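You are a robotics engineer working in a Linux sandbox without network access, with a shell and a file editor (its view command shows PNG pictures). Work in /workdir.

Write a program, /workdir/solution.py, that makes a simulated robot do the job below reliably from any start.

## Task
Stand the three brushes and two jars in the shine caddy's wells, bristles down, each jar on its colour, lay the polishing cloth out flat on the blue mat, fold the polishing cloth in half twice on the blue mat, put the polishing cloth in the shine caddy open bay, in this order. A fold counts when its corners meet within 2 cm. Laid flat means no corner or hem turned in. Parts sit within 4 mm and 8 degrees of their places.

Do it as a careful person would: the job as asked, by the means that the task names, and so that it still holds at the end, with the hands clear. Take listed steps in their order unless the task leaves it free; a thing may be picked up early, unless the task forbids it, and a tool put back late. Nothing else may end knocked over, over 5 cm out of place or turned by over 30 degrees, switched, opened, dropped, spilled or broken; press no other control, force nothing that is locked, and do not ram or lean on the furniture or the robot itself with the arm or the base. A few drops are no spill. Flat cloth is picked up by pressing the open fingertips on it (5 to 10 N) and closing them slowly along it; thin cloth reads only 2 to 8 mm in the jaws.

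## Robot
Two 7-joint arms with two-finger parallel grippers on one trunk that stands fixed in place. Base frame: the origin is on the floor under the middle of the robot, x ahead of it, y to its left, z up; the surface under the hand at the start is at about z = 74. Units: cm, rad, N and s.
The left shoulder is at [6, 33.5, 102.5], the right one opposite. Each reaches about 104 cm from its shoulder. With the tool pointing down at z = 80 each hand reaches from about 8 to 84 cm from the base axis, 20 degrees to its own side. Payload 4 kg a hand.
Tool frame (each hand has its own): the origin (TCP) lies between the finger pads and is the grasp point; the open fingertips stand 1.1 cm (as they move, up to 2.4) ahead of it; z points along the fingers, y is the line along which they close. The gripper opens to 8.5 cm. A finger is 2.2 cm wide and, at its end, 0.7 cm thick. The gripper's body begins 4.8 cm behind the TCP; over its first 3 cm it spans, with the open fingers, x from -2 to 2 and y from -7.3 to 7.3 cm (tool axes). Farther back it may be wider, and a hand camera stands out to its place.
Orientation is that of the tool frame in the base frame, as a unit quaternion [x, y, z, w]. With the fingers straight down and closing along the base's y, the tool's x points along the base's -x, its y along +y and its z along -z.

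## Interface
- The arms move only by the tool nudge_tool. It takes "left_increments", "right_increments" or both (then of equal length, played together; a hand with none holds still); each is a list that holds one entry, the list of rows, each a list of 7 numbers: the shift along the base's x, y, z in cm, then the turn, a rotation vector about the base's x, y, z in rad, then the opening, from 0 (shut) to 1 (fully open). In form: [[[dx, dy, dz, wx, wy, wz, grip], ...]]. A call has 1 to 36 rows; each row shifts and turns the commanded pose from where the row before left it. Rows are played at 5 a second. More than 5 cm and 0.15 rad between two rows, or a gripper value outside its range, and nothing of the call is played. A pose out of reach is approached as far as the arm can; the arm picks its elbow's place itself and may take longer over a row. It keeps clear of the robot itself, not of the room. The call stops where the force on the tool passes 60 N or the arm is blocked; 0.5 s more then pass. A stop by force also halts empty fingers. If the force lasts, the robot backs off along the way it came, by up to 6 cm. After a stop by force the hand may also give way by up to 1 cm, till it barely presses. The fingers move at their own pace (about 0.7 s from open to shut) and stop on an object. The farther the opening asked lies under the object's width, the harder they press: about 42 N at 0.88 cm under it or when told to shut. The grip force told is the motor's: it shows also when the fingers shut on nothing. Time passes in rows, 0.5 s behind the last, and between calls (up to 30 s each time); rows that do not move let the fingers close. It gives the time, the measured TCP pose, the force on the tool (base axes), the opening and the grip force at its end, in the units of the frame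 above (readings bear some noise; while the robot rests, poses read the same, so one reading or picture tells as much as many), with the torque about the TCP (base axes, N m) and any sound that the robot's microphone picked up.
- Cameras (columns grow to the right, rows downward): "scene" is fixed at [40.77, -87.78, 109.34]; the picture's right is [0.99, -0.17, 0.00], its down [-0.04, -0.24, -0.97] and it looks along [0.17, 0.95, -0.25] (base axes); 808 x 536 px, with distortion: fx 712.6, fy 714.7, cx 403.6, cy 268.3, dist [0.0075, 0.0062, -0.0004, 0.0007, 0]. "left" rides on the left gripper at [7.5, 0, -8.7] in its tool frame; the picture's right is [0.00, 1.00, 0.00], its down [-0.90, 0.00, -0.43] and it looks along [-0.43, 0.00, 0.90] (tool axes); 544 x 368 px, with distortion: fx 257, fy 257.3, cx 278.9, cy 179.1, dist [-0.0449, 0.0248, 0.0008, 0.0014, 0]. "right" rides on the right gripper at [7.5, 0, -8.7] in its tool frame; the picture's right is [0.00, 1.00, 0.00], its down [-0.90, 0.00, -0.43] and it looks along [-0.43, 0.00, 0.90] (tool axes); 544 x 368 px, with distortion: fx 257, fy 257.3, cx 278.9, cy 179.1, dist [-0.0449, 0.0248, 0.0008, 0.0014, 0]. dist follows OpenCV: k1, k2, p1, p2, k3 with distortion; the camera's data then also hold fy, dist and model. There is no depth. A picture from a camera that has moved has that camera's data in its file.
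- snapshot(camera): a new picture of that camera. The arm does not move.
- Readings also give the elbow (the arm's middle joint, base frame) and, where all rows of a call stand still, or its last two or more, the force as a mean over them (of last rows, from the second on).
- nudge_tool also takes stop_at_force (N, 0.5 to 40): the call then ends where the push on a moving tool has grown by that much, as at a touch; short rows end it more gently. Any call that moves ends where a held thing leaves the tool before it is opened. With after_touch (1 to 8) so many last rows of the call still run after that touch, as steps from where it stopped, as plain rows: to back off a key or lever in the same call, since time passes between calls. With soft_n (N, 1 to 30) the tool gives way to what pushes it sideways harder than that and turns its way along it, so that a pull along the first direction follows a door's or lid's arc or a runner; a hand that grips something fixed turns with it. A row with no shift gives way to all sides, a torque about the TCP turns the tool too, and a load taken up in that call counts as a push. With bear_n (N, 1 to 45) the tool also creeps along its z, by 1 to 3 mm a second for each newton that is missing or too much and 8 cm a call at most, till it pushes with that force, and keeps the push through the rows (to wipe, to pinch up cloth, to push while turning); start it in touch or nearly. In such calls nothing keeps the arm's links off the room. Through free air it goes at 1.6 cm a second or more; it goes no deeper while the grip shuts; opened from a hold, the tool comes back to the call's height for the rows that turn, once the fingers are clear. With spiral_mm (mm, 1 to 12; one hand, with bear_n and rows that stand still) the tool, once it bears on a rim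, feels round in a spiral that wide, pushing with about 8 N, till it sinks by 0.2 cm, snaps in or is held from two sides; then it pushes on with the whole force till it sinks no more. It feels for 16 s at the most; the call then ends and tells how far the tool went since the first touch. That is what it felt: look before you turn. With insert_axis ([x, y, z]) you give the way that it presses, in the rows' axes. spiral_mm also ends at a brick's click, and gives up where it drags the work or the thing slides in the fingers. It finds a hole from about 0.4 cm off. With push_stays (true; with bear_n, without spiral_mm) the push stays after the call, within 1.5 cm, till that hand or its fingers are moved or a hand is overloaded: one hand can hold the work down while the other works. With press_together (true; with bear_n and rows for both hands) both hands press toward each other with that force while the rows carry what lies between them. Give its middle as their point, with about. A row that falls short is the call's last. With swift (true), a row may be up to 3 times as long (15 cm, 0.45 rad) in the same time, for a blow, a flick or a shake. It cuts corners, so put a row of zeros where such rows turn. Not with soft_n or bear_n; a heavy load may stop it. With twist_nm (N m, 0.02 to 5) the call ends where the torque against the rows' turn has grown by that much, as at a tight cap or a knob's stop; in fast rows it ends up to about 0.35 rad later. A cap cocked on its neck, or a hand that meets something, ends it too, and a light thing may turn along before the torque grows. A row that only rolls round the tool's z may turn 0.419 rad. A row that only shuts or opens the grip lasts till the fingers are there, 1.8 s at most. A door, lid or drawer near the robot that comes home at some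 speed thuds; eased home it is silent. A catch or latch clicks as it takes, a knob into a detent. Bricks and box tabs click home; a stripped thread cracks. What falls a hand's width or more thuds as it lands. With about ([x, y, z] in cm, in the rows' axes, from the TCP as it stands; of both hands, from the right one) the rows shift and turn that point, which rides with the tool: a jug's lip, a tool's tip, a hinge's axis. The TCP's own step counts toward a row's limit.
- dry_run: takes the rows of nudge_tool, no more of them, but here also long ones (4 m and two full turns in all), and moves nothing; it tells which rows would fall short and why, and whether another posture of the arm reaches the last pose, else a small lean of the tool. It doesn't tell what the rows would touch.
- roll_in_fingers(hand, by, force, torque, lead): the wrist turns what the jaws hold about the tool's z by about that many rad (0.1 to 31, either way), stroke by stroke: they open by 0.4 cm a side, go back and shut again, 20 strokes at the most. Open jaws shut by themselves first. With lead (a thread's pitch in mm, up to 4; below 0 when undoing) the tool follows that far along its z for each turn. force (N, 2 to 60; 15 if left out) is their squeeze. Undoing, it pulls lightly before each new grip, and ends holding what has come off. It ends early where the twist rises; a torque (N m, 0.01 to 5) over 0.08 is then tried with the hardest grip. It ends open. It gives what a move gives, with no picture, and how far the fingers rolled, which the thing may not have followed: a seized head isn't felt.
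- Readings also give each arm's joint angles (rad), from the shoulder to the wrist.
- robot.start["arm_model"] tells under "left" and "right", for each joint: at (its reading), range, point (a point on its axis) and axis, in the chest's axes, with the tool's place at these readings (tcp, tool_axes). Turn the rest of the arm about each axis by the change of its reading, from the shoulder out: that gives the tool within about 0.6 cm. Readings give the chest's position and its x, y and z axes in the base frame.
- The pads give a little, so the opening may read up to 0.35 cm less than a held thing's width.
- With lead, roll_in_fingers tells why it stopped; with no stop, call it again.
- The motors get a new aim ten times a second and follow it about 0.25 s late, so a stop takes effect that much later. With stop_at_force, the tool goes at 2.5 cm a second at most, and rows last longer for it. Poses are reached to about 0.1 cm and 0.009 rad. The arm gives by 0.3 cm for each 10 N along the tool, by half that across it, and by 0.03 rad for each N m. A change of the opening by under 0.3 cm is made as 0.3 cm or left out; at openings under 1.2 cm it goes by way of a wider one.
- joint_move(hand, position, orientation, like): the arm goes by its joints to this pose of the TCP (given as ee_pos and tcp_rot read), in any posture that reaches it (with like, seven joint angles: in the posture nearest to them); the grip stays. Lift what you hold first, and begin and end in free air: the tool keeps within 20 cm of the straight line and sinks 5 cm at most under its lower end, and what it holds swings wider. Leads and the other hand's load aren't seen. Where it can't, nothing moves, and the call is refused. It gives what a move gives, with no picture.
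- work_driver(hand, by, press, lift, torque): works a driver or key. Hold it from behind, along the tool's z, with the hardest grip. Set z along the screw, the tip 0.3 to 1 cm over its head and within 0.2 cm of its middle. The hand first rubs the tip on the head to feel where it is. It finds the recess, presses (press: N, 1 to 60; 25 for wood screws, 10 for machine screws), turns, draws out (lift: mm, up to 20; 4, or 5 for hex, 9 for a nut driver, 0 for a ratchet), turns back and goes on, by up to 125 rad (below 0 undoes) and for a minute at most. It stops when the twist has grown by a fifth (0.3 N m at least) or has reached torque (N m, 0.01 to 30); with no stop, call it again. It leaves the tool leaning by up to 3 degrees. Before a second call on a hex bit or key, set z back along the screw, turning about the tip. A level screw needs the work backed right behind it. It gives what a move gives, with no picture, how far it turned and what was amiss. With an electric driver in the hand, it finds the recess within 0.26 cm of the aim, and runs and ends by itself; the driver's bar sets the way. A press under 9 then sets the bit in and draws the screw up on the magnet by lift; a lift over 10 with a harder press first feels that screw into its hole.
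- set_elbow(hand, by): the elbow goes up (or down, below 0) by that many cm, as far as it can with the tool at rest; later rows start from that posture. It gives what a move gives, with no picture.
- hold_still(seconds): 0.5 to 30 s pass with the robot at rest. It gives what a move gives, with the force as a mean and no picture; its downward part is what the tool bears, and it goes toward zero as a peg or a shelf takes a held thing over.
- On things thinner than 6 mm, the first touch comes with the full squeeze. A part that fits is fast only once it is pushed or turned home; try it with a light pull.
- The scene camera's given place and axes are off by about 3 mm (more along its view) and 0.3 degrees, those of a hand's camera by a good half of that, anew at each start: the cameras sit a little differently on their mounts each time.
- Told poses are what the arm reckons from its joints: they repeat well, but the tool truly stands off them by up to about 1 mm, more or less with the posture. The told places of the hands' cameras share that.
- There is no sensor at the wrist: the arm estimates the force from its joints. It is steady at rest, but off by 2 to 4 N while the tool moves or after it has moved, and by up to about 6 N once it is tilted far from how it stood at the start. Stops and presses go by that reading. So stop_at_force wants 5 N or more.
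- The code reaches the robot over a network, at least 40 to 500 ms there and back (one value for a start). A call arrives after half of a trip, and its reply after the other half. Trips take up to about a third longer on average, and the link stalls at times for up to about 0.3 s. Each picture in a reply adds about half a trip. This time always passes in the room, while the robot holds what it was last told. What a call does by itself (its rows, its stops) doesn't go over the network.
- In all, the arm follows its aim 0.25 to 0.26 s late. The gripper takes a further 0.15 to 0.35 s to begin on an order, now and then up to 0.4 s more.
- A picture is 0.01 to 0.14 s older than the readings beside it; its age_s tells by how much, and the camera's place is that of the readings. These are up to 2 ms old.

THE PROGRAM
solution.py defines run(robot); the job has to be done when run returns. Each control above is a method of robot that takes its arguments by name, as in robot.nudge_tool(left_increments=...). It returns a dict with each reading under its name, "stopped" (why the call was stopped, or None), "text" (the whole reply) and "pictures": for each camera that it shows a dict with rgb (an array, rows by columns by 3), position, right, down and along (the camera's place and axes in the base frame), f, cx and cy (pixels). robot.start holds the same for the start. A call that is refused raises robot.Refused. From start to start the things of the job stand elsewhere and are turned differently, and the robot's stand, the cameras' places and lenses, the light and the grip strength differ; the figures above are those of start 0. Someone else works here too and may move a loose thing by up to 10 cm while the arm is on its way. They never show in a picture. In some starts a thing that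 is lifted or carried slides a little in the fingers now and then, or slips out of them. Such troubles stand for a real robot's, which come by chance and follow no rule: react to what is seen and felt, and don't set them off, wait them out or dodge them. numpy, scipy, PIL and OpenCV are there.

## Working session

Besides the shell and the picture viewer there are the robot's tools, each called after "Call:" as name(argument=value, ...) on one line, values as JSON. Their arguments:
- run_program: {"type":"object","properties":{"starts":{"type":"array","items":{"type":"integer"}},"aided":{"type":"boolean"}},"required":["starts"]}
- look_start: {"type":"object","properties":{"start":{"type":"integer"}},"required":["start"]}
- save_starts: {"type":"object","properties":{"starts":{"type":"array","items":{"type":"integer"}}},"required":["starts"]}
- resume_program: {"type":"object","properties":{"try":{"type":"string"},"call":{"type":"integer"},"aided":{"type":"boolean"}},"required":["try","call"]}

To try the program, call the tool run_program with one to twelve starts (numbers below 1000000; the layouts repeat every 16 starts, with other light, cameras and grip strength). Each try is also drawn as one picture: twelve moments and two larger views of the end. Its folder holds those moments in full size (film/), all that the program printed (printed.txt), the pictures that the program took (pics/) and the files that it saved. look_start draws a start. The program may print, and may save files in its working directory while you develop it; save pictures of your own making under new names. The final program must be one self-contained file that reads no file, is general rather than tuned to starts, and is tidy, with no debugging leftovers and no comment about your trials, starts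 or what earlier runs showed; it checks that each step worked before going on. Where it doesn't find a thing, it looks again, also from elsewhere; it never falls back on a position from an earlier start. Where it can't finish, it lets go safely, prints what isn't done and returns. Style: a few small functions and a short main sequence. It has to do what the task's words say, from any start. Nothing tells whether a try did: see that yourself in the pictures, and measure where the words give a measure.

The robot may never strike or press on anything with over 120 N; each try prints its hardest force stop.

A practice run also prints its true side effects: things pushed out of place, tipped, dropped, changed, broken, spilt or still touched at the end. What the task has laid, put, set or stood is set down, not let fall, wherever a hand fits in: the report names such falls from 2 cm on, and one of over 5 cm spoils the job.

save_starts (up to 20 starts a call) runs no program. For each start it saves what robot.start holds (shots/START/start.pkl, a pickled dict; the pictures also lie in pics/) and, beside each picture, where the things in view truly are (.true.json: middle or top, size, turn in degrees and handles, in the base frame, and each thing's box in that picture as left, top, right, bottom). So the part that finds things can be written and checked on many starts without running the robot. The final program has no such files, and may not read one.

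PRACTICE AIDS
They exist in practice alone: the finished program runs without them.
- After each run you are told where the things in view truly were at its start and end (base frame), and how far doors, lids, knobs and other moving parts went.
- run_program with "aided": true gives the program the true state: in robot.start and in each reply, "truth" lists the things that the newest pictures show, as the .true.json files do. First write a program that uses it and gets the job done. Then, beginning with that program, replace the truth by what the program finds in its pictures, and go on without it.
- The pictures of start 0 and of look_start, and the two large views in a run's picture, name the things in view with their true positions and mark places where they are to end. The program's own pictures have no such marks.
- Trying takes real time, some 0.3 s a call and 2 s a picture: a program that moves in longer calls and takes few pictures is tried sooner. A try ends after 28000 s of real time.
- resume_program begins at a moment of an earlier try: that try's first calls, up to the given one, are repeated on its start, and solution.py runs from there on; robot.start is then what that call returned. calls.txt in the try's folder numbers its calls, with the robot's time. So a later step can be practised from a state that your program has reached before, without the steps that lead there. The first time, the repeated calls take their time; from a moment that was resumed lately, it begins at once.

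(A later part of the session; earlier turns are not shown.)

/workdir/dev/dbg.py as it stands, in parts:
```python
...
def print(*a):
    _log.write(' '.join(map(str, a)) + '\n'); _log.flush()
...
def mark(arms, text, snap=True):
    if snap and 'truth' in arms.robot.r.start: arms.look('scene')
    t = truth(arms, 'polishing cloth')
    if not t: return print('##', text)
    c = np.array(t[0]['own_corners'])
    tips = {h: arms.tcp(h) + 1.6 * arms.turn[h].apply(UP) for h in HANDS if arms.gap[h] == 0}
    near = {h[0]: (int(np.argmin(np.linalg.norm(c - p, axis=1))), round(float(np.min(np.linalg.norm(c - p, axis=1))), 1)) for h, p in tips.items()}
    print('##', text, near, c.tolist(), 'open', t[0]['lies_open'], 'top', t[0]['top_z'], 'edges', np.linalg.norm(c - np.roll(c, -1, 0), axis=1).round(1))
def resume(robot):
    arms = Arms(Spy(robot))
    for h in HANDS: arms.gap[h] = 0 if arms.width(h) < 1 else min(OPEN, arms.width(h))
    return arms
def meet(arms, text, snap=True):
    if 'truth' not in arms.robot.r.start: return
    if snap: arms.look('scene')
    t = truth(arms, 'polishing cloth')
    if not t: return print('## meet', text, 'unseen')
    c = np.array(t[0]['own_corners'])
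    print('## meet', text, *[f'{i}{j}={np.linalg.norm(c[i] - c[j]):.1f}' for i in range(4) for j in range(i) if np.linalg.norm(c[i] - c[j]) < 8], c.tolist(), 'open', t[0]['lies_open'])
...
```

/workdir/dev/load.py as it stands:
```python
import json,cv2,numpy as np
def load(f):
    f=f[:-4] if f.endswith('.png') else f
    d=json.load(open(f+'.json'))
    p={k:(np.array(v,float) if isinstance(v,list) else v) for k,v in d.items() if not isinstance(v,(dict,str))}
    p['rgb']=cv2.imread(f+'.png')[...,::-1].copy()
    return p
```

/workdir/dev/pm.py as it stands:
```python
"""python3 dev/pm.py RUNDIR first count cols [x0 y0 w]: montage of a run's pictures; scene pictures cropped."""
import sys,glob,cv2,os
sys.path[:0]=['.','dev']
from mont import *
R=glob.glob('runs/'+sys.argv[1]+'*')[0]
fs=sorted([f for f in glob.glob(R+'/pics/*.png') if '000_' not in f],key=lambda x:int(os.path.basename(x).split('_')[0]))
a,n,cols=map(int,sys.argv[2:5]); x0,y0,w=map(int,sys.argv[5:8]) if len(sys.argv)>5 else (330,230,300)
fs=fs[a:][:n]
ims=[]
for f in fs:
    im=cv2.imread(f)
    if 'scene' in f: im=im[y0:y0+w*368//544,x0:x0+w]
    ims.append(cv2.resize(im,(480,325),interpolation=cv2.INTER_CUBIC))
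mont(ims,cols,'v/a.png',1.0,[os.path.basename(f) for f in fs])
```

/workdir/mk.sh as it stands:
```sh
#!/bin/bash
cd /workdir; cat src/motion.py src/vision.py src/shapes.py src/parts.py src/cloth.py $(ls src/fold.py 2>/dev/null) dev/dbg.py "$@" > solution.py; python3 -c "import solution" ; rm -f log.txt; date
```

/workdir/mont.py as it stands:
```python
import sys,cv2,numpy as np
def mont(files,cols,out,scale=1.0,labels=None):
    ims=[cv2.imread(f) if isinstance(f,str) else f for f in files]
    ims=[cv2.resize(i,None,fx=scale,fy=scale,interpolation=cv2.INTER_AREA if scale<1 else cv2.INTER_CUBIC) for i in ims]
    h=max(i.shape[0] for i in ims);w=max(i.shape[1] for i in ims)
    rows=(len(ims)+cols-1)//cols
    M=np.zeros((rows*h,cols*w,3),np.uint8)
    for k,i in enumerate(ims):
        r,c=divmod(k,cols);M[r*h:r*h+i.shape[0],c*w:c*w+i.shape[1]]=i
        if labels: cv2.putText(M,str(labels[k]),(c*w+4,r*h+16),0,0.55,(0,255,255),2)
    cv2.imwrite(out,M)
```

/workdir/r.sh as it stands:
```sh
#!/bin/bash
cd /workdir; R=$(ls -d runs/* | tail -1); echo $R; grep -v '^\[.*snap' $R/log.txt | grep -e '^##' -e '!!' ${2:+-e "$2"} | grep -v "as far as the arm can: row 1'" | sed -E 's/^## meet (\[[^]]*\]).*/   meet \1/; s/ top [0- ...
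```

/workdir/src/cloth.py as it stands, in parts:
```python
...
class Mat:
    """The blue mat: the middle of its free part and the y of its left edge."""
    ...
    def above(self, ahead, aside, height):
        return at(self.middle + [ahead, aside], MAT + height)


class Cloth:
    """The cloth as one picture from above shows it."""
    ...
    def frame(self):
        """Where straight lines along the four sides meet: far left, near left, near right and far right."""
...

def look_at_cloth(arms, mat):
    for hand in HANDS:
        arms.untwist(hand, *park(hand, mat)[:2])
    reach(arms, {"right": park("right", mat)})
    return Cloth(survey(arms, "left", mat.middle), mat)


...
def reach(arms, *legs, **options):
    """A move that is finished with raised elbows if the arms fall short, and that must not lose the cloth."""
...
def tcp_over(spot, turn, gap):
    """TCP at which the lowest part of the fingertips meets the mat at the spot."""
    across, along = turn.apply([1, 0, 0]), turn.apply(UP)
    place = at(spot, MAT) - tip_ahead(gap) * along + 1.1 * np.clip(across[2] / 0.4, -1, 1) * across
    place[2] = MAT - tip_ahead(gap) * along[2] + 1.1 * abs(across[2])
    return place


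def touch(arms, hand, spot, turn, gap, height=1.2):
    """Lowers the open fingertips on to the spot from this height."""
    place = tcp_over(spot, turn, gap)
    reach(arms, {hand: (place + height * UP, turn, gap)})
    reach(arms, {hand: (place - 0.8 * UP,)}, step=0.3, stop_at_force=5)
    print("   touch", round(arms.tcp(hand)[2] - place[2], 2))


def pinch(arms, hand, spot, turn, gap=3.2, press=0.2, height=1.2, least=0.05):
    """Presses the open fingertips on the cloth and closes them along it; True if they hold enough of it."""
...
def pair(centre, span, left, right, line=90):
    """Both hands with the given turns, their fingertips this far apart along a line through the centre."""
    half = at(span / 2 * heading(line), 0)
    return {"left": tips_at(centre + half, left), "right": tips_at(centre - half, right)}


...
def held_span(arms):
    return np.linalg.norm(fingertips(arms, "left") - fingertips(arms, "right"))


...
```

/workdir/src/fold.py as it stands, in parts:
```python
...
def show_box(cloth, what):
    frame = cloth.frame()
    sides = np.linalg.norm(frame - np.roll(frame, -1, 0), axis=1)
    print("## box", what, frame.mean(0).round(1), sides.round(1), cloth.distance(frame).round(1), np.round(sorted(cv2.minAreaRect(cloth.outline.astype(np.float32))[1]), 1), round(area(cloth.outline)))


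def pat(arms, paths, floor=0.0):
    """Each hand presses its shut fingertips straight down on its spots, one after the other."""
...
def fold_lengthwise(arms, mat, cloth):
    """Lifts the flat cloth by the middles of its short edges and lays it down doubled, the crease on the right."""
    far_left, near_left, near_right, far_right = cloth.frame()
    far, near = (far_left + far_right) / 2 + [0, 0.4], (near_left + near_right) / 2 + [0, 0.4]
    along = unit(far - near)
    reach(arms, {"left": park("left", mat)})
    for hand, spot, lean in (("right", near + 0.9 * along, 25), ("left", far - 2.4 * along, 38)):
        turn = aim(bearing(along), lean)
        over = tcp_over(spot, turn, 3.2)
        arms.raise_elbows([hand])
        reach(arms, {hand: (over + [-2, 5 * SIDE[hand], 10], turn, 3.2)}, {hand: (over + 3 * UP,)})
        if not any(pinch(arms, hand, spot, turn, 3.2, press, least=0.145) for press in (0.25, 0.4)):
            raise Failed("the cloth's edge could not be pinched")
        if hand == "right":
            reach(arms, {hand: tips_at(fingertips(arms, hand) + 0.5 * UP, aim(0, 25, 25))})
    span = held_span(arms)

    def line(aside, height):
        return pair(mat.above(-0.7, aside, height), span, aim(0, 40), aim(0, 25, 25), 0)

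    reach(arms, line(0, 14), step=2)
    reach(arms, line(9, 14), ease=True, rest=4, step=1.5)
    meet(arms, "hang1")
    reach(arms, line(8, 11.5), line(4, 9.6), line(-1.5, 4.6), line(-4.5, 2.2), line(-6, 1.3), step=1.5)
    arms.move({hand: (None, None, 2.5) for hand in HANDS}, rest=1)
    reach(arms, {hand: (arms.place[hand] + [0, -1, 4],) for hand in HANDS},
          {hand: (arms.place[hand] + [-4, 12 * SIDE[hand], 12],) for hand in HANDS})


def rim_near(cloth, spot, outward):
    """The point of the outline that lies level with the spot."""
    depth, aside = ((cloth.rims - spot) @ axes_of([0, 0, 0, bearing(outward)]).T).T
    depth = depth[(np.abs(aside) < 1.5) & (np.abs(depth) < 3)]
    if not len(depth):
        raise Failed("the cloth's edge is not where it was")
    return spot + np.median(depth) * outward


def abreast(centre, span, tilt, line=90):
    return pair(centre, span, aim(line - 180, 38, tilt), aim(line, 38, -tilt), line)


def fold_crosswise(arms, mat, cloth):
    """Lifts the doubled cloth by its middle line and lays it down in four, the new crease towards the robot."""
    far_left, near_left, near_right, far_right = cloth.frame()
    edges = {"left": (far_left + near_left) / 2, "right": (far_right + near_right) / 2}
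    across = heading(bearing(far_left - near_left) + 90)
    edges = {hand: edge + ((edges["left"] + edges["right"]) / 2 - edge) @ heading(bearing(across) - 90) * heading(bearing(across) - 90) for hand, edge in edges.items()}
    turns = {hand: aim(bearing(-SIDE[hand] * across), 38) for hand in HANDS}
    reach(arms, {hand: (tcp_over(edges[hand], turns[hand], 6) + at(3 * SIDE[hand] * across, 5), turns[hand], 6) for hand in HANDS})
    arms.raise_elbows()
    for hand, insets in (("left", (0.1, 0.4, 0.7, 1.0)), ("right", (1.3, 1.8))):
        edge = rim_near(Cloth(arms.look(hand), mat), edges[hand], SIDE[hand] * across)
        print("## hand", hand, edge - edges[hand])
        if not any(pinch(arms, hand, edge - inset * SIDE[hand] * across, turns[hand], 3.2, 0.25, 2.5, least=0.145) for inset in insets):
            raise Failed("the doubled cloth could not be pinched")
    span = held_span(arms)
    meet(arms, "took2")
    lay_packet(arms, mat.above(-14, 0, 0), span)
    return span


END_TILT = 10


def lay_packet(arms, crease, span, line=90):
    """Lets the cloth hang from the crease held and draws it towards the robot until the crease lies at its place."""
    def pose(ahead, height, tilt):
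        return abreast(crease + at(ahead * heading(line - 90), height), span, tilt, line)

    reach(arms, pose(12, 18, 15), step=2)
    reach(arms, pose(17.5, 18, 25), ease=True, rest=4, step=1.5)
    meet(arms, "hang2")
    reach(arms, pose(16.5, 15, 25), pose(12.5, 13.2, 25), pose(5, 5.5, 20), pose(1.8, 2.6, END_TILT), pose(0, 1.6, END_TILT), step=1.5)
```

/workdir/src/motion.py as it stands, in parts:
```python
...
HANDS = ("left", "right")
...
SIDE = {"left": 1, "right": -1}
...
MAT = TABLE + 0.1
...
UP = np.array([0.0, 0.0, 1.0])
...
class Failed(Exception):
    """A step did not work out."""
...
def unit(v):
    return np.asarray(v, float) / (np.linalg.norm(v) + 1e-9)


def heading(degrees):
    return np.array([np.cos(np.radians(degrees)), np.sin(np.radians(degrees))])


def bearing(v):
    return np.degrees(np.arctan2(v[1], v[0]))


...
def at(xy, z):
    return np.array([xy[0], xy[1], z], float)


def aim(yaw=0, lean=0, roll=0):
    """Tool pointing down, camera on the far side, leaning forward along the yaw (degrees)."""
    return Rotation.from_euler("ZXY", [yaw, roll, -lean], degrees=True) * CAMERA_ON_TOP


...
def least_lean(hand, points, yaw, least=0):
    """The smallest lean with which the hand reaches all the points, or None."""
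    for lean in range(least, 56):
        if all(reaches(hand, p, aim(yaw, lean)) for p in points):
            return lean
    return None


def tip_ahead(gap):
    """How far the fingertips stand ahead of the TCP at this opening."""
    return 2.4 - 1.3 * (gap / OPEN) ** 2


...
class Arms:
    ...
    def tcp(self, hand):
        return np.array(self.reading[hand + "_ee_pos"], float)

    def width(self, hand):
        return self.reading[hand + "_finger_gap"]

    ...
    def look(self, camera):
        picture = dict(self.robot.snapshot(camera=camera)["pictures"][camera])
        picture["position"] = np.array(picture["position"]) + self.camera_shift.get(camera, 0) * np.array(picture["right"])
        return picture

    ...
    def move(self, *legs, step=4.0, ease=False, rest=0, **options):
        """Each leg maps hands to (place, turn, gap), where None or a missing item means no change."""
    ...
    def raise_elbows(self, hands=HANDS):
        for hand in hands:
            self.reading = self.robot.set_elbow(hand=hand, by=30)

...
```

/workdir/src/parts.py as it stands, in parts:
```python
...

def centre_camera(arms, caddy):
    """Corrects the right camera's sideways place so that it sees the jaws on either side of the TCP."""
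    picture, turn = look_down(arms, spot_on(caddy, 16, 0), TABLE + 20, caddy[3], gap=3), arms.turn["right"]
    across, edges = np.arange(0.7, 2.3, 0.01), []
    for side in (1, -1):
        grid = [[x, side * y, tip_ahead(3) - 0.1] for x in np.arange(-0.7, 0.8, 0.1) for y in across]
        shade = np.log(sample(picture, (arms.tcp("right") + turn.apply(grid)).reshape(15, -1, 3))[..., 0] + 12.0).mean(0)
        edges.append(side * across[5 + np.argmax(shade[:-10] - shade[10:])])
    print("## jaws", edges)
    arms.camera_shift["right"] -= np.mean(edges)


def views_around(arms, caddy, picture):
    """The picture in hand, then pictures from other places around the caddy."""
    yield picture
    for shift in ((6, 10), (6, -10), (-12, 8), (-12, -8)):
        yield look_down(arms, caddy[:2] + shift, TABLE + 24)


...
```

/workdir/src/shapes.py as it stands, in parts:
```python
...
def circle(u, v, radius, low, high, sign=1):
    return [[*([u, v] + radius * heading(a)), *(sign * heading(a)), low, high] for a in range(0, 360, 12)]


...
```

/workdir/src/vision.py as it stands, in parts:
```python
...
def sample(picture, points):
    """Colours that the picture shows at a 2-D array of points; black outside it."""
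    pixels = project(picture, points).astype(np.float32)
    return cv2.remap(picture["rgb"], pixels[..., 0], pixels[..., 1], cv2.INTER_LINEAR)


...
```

View /workdir/v/a.png

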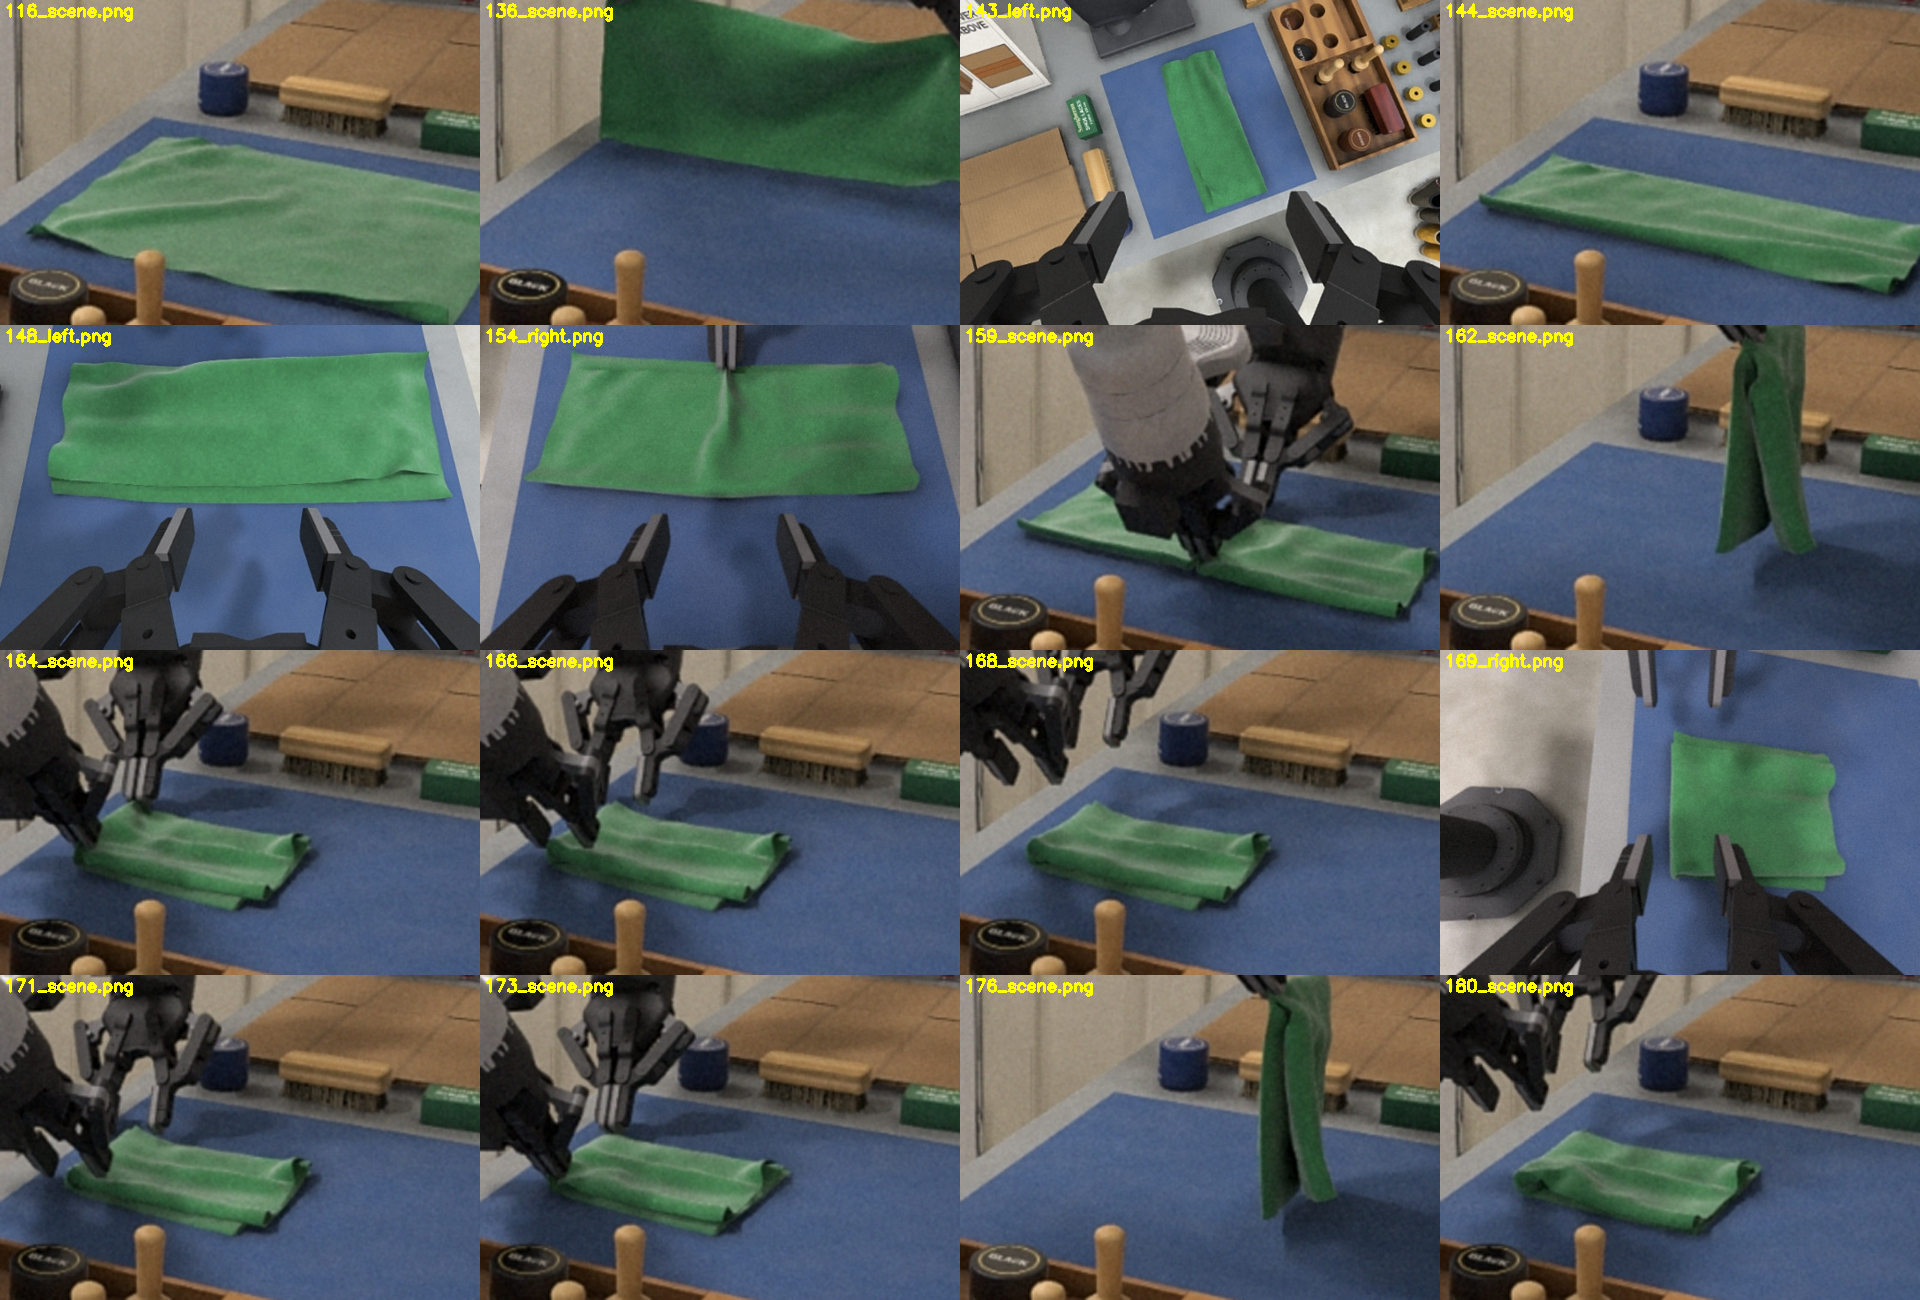

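```bash
cd /workdir && python3 - <<'EOF'
s=open('src/parts.py').read()
a=s.index('def centre_camera'); b=s.index('def views_around')
s=s[:a]+s[b:]
s=s.replace("    centre_camera(arms, caddy)\n","")
open('src/parts.py','w').write(s)
s=open('src/cloth.py').read()
s=s.replace('''def look_at_cloth(arms, mat):''','''def centre_cameras(arms, mat):
    """Corrects each hand camera's sideways place so that it sees the jaws on either side of the TCP."""
    reach(arms, {hand: (mat.above(-11, 9 * SIDE[hand], 14), aim(0, 25), 3) for hand in HANDS}, rest=1)
    across = np.arange(0.7, 2.3, 0.01)
    for hand in HANDS:
        picture, edges = arms.look(hand), []
        for side in (1, -1):
            grid = [[x, side * y, tip_ahead(3) - 0.1] for x in np.arange(-0.7, 0.8, 0.1) for y in across]
            shade = np.log(sample(picture, (arms.tcp(hand) + arms.turn[hand].apply(grid)).reshape(15, -1, 3)).max(2) + 12.0).mean(0)
            edges.append(side * across[5 + np.argmax(shade[:-10] - shade[10:])])
        print("## jaws", edges)
        arms.camera_shift[hand] -= np.mean(edges)


def look_at_cloth(arms, mat):''')
open('src/cloth.py','w').write(s)
s=open('src/fold.py').read()
s=s.replace("+ [0, 0.4], (near_left + near_right) / 2 + [0, 0.4]","+ [0, 0.2], (near_left + near_right) / 2 + [0, 0.2]")
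s+='''

def take_crease(arms, hand, crease, inward, turn, depth=2.0):
    """Pins all layers with one fingertip and sweeps their crease up against it with the other."""
    gap = depth + 1.0
    touch(arms, hand, crease + (depth - gap / 2) * inward, turn, gap, 3)
    place = arms.place[hand] - 0.2 * UP
    legs = [{hand: (place + at((gap - now) / 2 * inward, 0), None, now)} for now in np.linspace(gap, 1.4, 4)]
    arms.move(*legs, {hand: (place + at((gap / 2 - 0.25) * inward, 0), None, 0)}, rest=2)
    arms.move({hand: (arms.place[hand] + 0.5 * UP,)})
    print("## w", hand[0], arms.width(hand))


def take_packet(arms, mat, cloth):
    far_left, near_left, near_right, far_right = cloth.frame()
    across = unit(near_left - near_right)
    inward = heading(bearing(across) - 90)
    spots = {"left": near_left - 1.3 * across, "right": near_right + 1.3 * across}
    turns = {hand: aim(bearing(-SIDE[hand] * across), 30, 6 * SIDE[hand]) for hand in HANDS}
    reach(arms, {hand: (tcp_over(spots[hand], turns[hand], 6) + at(3 * SIDE[hand] * across, 5), turns[hand], 6) for hand in HANDS})
    arms.raise_elbows()
    for hand in HANDS:
        crease = rim_near(Cloth(arms.look(hand), mat, MAT + 0.7), spots[hand], -inward)
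        print("## hand", hand, crease - spots[hand])
        take_crease(arms, hand, crease, inward, turns[hand])
    return held_span(arms)
'''
open('src/fold.py','w').write(s)
EOF
cat > dev/e26.py <<'EOF'
def see(arms, mat, name):
    cloth = look_at_cloth(arms, mat); mark(arms, 'look'); print('## STEP', name); meet(arms, name, False); show_box(cloth, name)
    return cloth
def release(arms):
    arms.move({h: (None, None, 3) for h in HANDS}, rest=1)
    reach(arms, {h: (arms.place[h] + [-1, 0, 4],) for h in HANDS}, {h: (arms.place[h] + [-3, 8 * SIDE[h], 12],) for h in HANDS})
def run(robot):
    arms = resume(robot)
    mat = Mat([70.9, 2.7], 20.6)
    print('## mat', mat.middle, mat.left)
    centre_cameras(arms, mat)
    cloth = see(arms, mat, 'start')
    fold_lengthwise(arms, mat, cloth)
    cloth = see(arms, mat, 'f1')
    span = fold_crosswise(arms, mat, cloth)
    release(arms)
    cloth = see(arms, mat, 'f2')
    fl, nl, nr, fr = frame = cloth.frame()
    pat(arms, {'left': [fl + d for d in ([-3.5, -3], [-1, -3.5], [-3.5, -1.2], [-1, -1.2])]}, 0.3)
    cloth = see(arms, mat, 'patted')
    span = take_packet(arms, mat, cloth)
    meet(arms, 'took3'); arms.look('left'); arms.look('right')
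    lay_packet(arms, mat.above(-13, 0, 0), span)
    release(arms)
    cloth = see(arms, mat, 'f3')
EOF
./mk.sh dev/e26.py
```

```text
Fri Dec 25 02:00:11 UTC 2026
```

Call:
resume_program(try="054_start8", call=79, aided=true)

```text
start 8: the program ran to its end; ended at 296 s after 88 calls; force stops 0; side effects: none; picture: runs/059_start8/film.png
truly, at the start (base frame, cm): black cream jar middle [65.2, -23.6, 76.9], turned 0.0 degrees; brown cream jar middle [57.4, -23.6, 76.9], turned 0.0 degrees; dauber brush middle [71.8, -23.3, 78.7], turned -90.0 degrees; dauber brush middle [71.8, -31.3, 78.7], turned -90.0 degrees; shine brush middle [61.2, -31.3, 76.8], turned 0.0 degrees; polishing cloth middle [79.1, 1.2, 75.9], its own corners [[70.7, 7.0, 74.2], [70.1, -1.2, 74.4], [86.1, 0.7, 74.2], [85.0, 12.5, 74.4]], 33% lying open; blue mat top [70.8, 3.0, 74.1], turned -90.0 degrees; shine caddy open bay top [64.3, -27.3, 74.8], turned 0.0 degrees; navy cream jar middle [57.3, 26.3, 76.1], turned -90.0 degrees; spacer middle [55.8, -46.8, 75.7], turned -90.0 degrees; thumb nut middle [55.8, -41.2, 74.7], turned -90.0 degrees; spacer middle [62.0, -46.8, 75.7], turned -90.0 degrees; thumb nut middle [62.0, -41.2, 74.7], turned -90.0 degrees; suede brush middle [68.3, 26.3, 76.0], turned -2.0 degrees; sole brush middle [56.3, -56.5, 76.0], turned -88.0 degrees; spacer middle [68.2, -46.8, 75.7], turned -90.0 degrees
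truly, at the end (base frame, cm): black cream jar middle [65.2, -23.6, 76.9], turned 0.0 degrees; brown cream jar middle [57.4, -23.6, 76.9], turned 0.0 degrees; dauber brush middle [71.8, -23.3, 78.7], turned -90.0 degrees; dauber brush middle [71.8, -31.3, 78.7], turned -90.0 degrees; shine brush middle [61.2, -31.3, 76.8], turned 0.0 degrees; polishing cloth middle [64.3, 2.3, 74.7], its own corners [[71.2, 9.1, 74.3], [71.5, 5.9, 74.2], [72.8, 7.9, 74.2], [72.9, 8.2, 74.8]], 27% lying open; blue mat top [70.8, 3.0, 74.1], turned -90.0 degrees; shine caddy open bay top [64.3, -27.3, 74.8], turned 0.0 degrees; thumb nut middle [55.8, -41.2, 74.7], turned -90.0 degrees; thumb nut middle [62.0, -41.2, 74.7], turned -90.0 degrees; spacer middle [55.8, -46.8, 75.7], turned -90.0 degrees; spacer middle [62.0, -46.8, 75.7], turned -90.0 degrees; thumb nut middle [68.2, -41.2, 74.7], turned -90.0 degrees; shine caddy middle [71.0, -27.3, 75.4], turned 0.0 degrees; spacer middle [68.2, -46.8, 75.7], turned -90.0 degrees; navy cream jar middle [57.3, 26.3, 76.1], turned -90.0 degrees
truly, parts that move: brown carton right bottom flap turns from 90 (shut) to 0 (open) degrees: -0 at the start, -0 to -0 on the way, -0 at the end; brown carton back bottom flap turns from 90 (shut) to 0 (open) degrees: 0 at the start, 0 to 0 on the way, 0 at the end; brown carton back wall turns from 90 (shut) to 0 (open) degrees: 178 at the start, 178 to 178 on the way, 178 at the end; brown carton right top flap turns from 90 (shut) to 0 (open) degrees: -0 at the start, -0 to -0 on the way, -0 at the end; brown carton right wall turns from 90 (shut) to 0 (open) degrees: 2 at the start, 2 to 2 on the way, 2 at the end
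```

```bash
cd /workdir && ./r.sh 60 touch | grep -v -e '## look' -e STEP; python3 dev/pm.py 059 7 20 4 360 230 260
```

```text
runs/059_start8
## mat [70.9  2.7] 20.6
## jaws [1.6300000000000008, -1.3500000000000005]
## jaws [1.2800000000000005, -1.800000000000001]
## meet start [[87.3, 14.9, 74.5], [55.5, 15.8, 74.2], [55.0, -8.9, 74.9], [86.2, -8.0, 75.9]] open 0.95
## box start [71.2  3.4] [32.2 25.2 31.8 25.2] [0.9 0.9 0.2 0.9] [25.4 32.6] 795
   touch 0.05
## w r 0.24
   touch 0.33
## w l 0.2
## meet hang1 21=3.3 30=2.7 [[85.2, 12.5, 76.2], [53.8, 12.1, 78.6], [53.7, 11.8, 75.3], [85.5, 10.1, 77.3]] open 0.11
## meet f1 21=2.1 30=1.1 [[85.6, 7.8, 74.8], [54.0, 7.0, 74.4], [53.9, 9.1, 74.8], [86.5, 8.1, 74.3]] open 0.51
## box f1 [70.1  2.5] [32.6 13.7 32.6 12.1] [0.6 0.6 0.1 0.2] [13.9 32.9] 424
## hand left [-0.   -0.14]
   touch 0.35
## w l 0.2
## hand right [0.01 0.2 ]
   touch 0.07
## w r 0.2
## meet took2 21=2.4 30=1.4 [[83.6, 8.4, 74.7], [55.6, 7.2, 74.4], [55.5, 9.6, 74.8], [85.0, 8.4, 74.4]] open 0.48
## meet hang2 10=3.7 20=2.3 21=3.5 30=2.0 31=3.0 32=0.6 [[76.0, 8.3, 78.3], [74.2, 5.2, 77.5], [74.7, 8.5, 76.4], [74.9, 8.0, 76.7]] open 0.08
## meet f2 10=2.8 20=1.4 21=3.2 30=1.3 31=3.5 32=0.7 [[70.7, 8.6, 74.8], [69.7, 6.1, 74.2], [71.9, 8.4, 74.2], [72.0, 8.7, 74.8]] open 0.27
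## box f2 [63.9  1.8] [17.1 12.9 16.2 14.8] [0.5 0.9 0.2 1.3] [14.4 17.1] 225
## meet patted 10=3.1 20=1.6 21=3.2 30=1.5 31=3.7 32=0.7 [[70.5, 9.1, 74.5], [69.7, 6.1, 74.2], [71.9, 8.4, 74.2], [72.0, 8.9, 74.7]] open 0.27
## box patted [63.9  1.8] [17.2 12.9 16.2 14.9] [0.4 0.9 0.2 1.3] [14.7 17. ] 227
## hand left [0.8  0.07]
   touch 0.41
## w l 0.32
## hand right [0.49 0.04]
   touch 0.15
## w r 0.28
## meet took3 10=3.3 20=1.7 21=3.3 30=1.7 31=3.7 32=0.7 [[70.4, 9.2, 74.4], [69.7, 6.0, 74.2], [71.9, 8.4, 74.2], [72.0, 8.9, 74.7]] open 0.26
## meet hang2 10=4.2 20=3.6 21=2.4 30=3.2 31=2.1 32=0.5 [[78.0, 9.5, 78.9], [75.3, 6.5, 77.7], [75.8, 8.4, 76.3], [76.1, 8.2, 76.7]] open 0.07
## meet f3 10=3.2 20=2.0 21=2.4 30=2.0 31=2.8 32=0.7 [[71.2, 9.1, 74.3], [71.5, 5.9, 74.2], [72.8, 7.9, 74.2], [72.9, 8.2, 74.8]] open 0.27
## box f3 [64.6  2. ] [17.1 12.4 16.2 15.1] [1.  0.8 0.3 1.6] [14.9 17. ] 223
```

View /workdir/v/a.png

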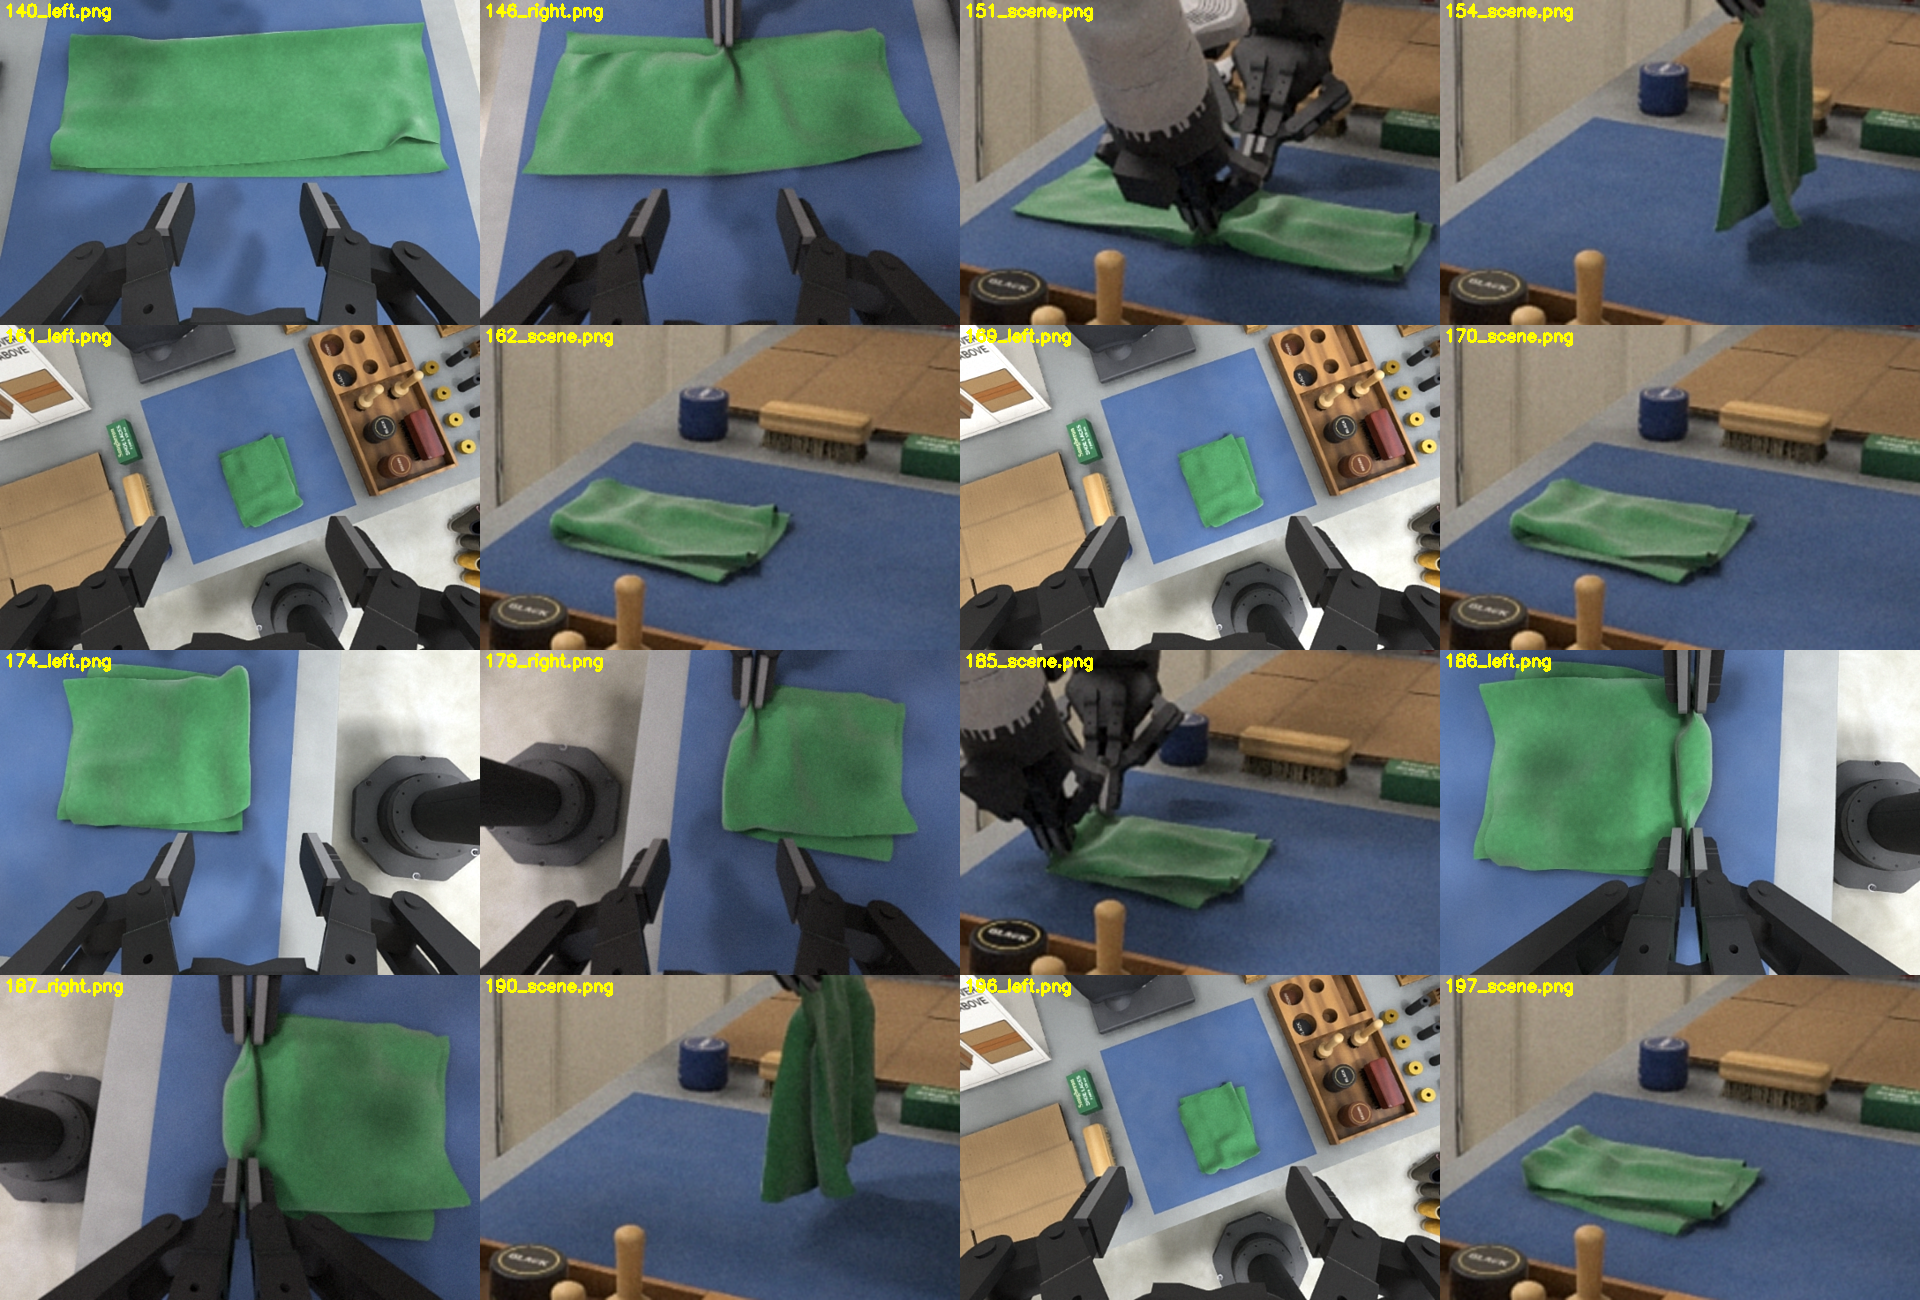

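```bash
cd /workdir && cat > dev/t_hem.py <<'EOF'
import sys,glob,cv2,numpy as np
sys.path[:0]=['.','dev']
exec(''.join(open('src/'+n+'.py').read() for n in 'motion vision shapes parts cloth fold'.split()))
from load import *; from mont import *
ims=[]
for f in sys.argv[1:]:
    p=load(f); mat=Mat([70.9,p['position'][1]-8],p['position'][1]+12)
    cloth=Cloth(p,mat,MAT+0.2)
    spots,depth,dbg=upper_hem(p,cloth,debug=True)
    print(f,depth[[2,6,len(depth)//2,-7,-3]].round(2), dbg[1])
    im=cv2.resize(dbg[0][...,::-1].transpose(1,0,2).copy(),(1300,200),interpolation=cv2.INTER_CUBIC)
    im2=im.copy()
    for i,d in enumerate(depth): cv2.circle(im2,(int((i+.5)*1300/len(depth)),int((d+0.5)/4*200)),2,(0,0,255),-1)
    ims.append(np.vstack([im,im2]))
cv2.imwrite('v/a.png',np.vstack(ims))
EOF
cat >> src/fold.py <<'EOF'


def upper_hem(picture, cloth, debug=False):
    """Points along the left outline of the doubled cloth, and how far inside each the upper layer's hem shows."""
    far_left, near_left = cloth.frame()[:2]
    along = unit(far_left - near_left)
    outward = heading(bearing(along) + 90)
    spots = np.array([rim_near(cloth, spot, outward, 0.3) for spot in np.linspace(near_left + along, far_left - along, 61)])
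    depths = np.arange(-0.5, 3.5, 0.05)
    grid = spots[:, None, None] + np.linspace(-0.25, 0.25, 5)[:, None, None] * along - depths[:, None] * outward
    colours = sample(picture, np.dstack([grid.reshape(-1, len(depths), 2), np.full((5 * len(spots), len(depths)), MAT + 0.25)]))
    shade = np.log(colours[..., 1] + 10.0).reshape(len(spots), 5, -1).mean(1)
    dark = (np.minimum(np.roll(shade, 4, 1), np.roll(shade, -4, 1)) - shade).clip(0, 0.15)
    dark[:, (depths < 0.25) | (depths > 3.2)] = 0
    dark[:, np.abs(depths) < 0.01] = 0.025
    total, steps = dark[0], []
    for row in dark[1:]:
        options = total - 0.12 * np.abs(depths[:, None] - depths)
        steps.append(options.argmax(1))
        total = row + options.max(1)
    path = [total.argmax()]
    for step in steps[::-1]:
        path.insert(0, step[path[0]])
    if debug: return spots, depths[path], (colours, dark[np.arange(61), path].round(2)[::4])
    return spots, depths[path]
EOF
sed -i 's/^def rim_near(cloth, spot, outward):/def rim_near(cloth, spot, outward, half=1.5):/; s/(np.abs(aside) < 1.5) \& (np.abs(depth) < 3)/(np.abs(aside) < half) \& (np.abs(depth) < 3)/' src/fold.py
python3 dev/t_hem.py runs/058_start8/pics/148_left.png runs/059_start8/pics/140_left.png
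```

```text
runs/058_start8/pics/148_left.png [2.15 2.2  1.3  1.15 1.05] [0.15 0.15 0.11 0.15 0.14 0.12 0.11 0.05 0.09 0.09 0.12 0.03 0.08 0.
 0.15 0.15]
runs/059_start8/pics/140_left.png [ 2.75  2.75  0.95 -0.   -0.  ] [0.15 0.15 0.06 0.15 0.1  0.1  0.05 0.13 0.09 0.02 0.04 0.04 0.06 0.09
 0.02 0.02]
```

View /workdir/v/a.png

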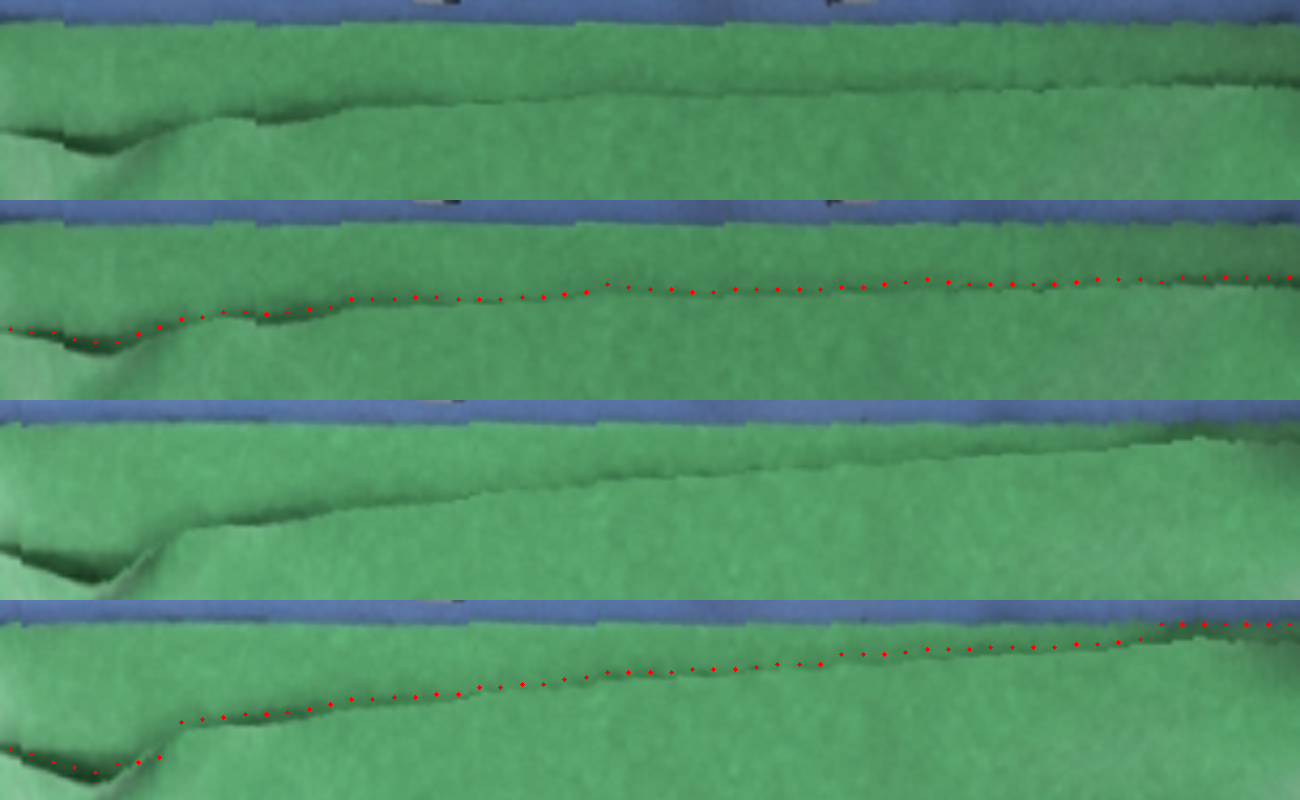

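```bash
cd /workdir && python3 - <<'EOF'
s=open('src/fold.py').read()
s=s.replace('''    dark = (np.minimum(np.roll(shade, 4, 1), np.roll(shade, -4, 1)) - shade).clip(0, 0.15)
    dark[:, (depths < 0.25) | (depths > 3.2)] = 0
    dark[:, np.abs(depths) < 0.01] = 0.025''','''    dark = (np.roll(shade, -2, 1) - np.roll(shade, 2, 1)).clip(0, 0.15)
    dark[:, (depths < 0.22) | (depths > 3.3)] = 0
    dark[:, np.abs(depths) < 0.01] = 0.035''')
a=s.index('def fold_crosswise'); b=s.index('END_TILT = 10')
s=s[:a]+'''def look_at_hems(arms, mat, frame):
    """The doubled cloth from close above its hems, with the result of upper_hem."""
    turn = aim(bearing(frame[0] - frame[1]) - 90, 38)
    reach(arms, {"left": (tcp_over(frame[:2].mean(0), turn, 6) + [0, 3, 6], turn, 7)})
    picture = arms.look("left")
    cloth = Cloth(picture, mat, MAT + 0.2)
    return cloth, *upper_hem(picture, cloth)


def slide(arms, spot, shift):
    """Slides the uppermost layer of the cloth along with a fingertip."""
    turn = aim(-45, least_lean("left", [at(spot + [3, -3], MAT + 8)], -45, 15))
    reach(arms, {"left": (tcp_over(spot, turn, 0.5) + 5 * UP, turn, 0.1)})
    touch(arms, "left", spot, turn, 0.1, 2)
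    place = arms.place["left"] + at(shift, -0.1)
    reach(arms, {"left": (place,)}, step=0.4, rest=1)
    reach(arms, {"left": (place + 5 * UP,)})


def match_hems(arms, mat, cloth):
    """Slides the upper layer until the lower one shows as a narrow strip all along the hems."""
    for _ in range(4):
        cloth, spots, depths = look_at_hems(arms, mat, cloth.frame())
        outward = heading(bearing(spots[-1] - spots[0]) + 90)
        excess = {index: np.median(depths[max(index - 3, 0):index + 4]) - 0.5 for index in (2, 30, 58)}
        print("## hems", np.round(list(excess.values()), 2) + 0.5); meet(arms, "hems")
        wrong = [index for index in (2, 58) if not -0.55 < excess[index] < 0.35] or [30] * (not -0.25 < excess[30] < 0.35)
        if not wrong:
            break
        for index in wrong:
            slide(arms, spots[index] - (excess[index] + 2.2) * outward, (excess[index] + 0.2 * np.sign(excess[index])) * outward)
    return cloth


def fold_crosswise(arms, mat, cloth):
    """Lifts the doubled cloth by its middle line and lays it down in four, the new crease towards the robot."""
    frame = cloth.frame()
    across = heading(bearing(frame[0] - frame[1]) + 90)
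    hem, crease = (rim_near(cloth, frame.mean(0) + 6.4 * side * across, side * across) for side in (1, -1))
    turns = {"left": aim(bearing(-across), 6), "right": aim(bearing(across), 45)}
    spots = {"left": hem - (0.15 + 0.75) * across, "right": crease + 0.7 * across}
    for hand, gap in (("left", 3.2), ("right", 3.2)):
        arms.raise_elbows([hand])
        reach(arms, {hand: (tcp_over(spots[hand], turns[hand], gap) + [0, 3 * SIDE[hand], 6], turns[hand], gap)})
        if not any(pinch(arms, hand, spots[hand], turns[hand], gap, press, 2.5, least=0.145) for press in (0.25, 0.4)):
            raise Failed("the doubled cloth could not be pinched")
    span = held_span(arms)
    meet(arms, "took2")
    lay_packet(arms, mat.above(-14, 0, 0), span, leans=(10, 45))
    return span


'''+s[b:]
s=s.replace('''def abreast(centre, span, tilt, line=90):
    return pair(centre, span, aim(line - 180, 38, tilt), aim(line, 38, -tilt), line)''','''def abreast(centre, span, tilt, line, leans):
    return pair(centre, span, aim(line - 180, leans[0], tilt), aim(line, leans[1], -tilt), line)''')
s=s.replace("def lay_packet(arms, crease, span, line=90):","def lay_packet(arms, crease, span, line=90, leans=(32, 32)):").replace("span, tilt, line)\n\n    reach","span, tilt, line, leans)\n\n    reach")
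open('src/fold.py','w').write(s)
s=open('dev/e26.py').read()
s=s.replace("    span = fold_crosswise","    cloth = match_hems(arms, mat, cloth)\n    span = fold_crosswise")
s=s.replace("    fl, nl, nr, fr = frame = cloth.frame()\n    pat(arms, {'left': [fl + d for d in ([-3.5, -3], [-1, -3.5], [-3.5, -1.2], [-1, -1.2])]}, 0.3)\n    cloth = see(arms, mat, 'patted')\n","")
open('dev/e26.py','w').write(s)
EOF
python3 dev/t_hem.py runs/058_start8/pics/148_left.png runs/059_start8/pics/140_left.png; ./mk.sh dev/e26.py; python3 - <<'EOF'
exec(''.join(open('/workdir/src/'+n+'.py').read() for n in 'motion vision shapes parts cloth fold'.split()))
for l in (6,25,38):
    t=aim(-90,l); p=tcp_over([70,10],t,3.2); tip=p+tip_ahead(3.2)*t.apply(UP)
    print(l,p,tip+1.1*t.apply([1,0,0]),tip-1.1*t.apply([1,0,0]))
EOF
```

```text
runs/058_start8/pics/148_left.png [2.3  2.35 1.4  1.25 1.25] [0.15 0.15 0.15 0.15 0.15 0.15 0.13 0.11 0.14 0.15 0.15 0.09 0.14 0.09
 0.15 0.15]
runs/059_start8/pics/140_left.png [2.8  2.9  1.05 0.3  0.3 ] [0.15 0.15 0.08 0.15 0.15 0.15 0.09 0.15 0.15 0.1  0.13 0.1  0.15 0.15
 0.15 0.15]
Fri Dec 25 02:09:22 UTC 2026
6 [70.          9.94573046 76.41859406] [70.          8.62014734 74.32996262] [70.         10.80809551 74.1       ]
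25 [70.          9.93947821 76.57303235] [70.          8.00612287 75.02976018] [70.  10.  74.1]
38 [70.         10.49734062 76.52326313] [70.          8.26637634 75.45445525] [70.  10.  74.1]
```

```bash
cd /workdir && sed -i 's/aim(bearing(-across), 6), "right": aim(bearing(across), 45)/aim(bearing(-across), 24), "right": aim(bearing(across), 38)/; s/hem - (0.15 + 0.75) \* across/hem - 0.15 * across/; s/leans=(10, 45))/leans=(26, 38))/' src/fold.py && ./mk.sh dev/e26.py
```

```text
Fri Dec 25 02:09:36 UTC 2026
```

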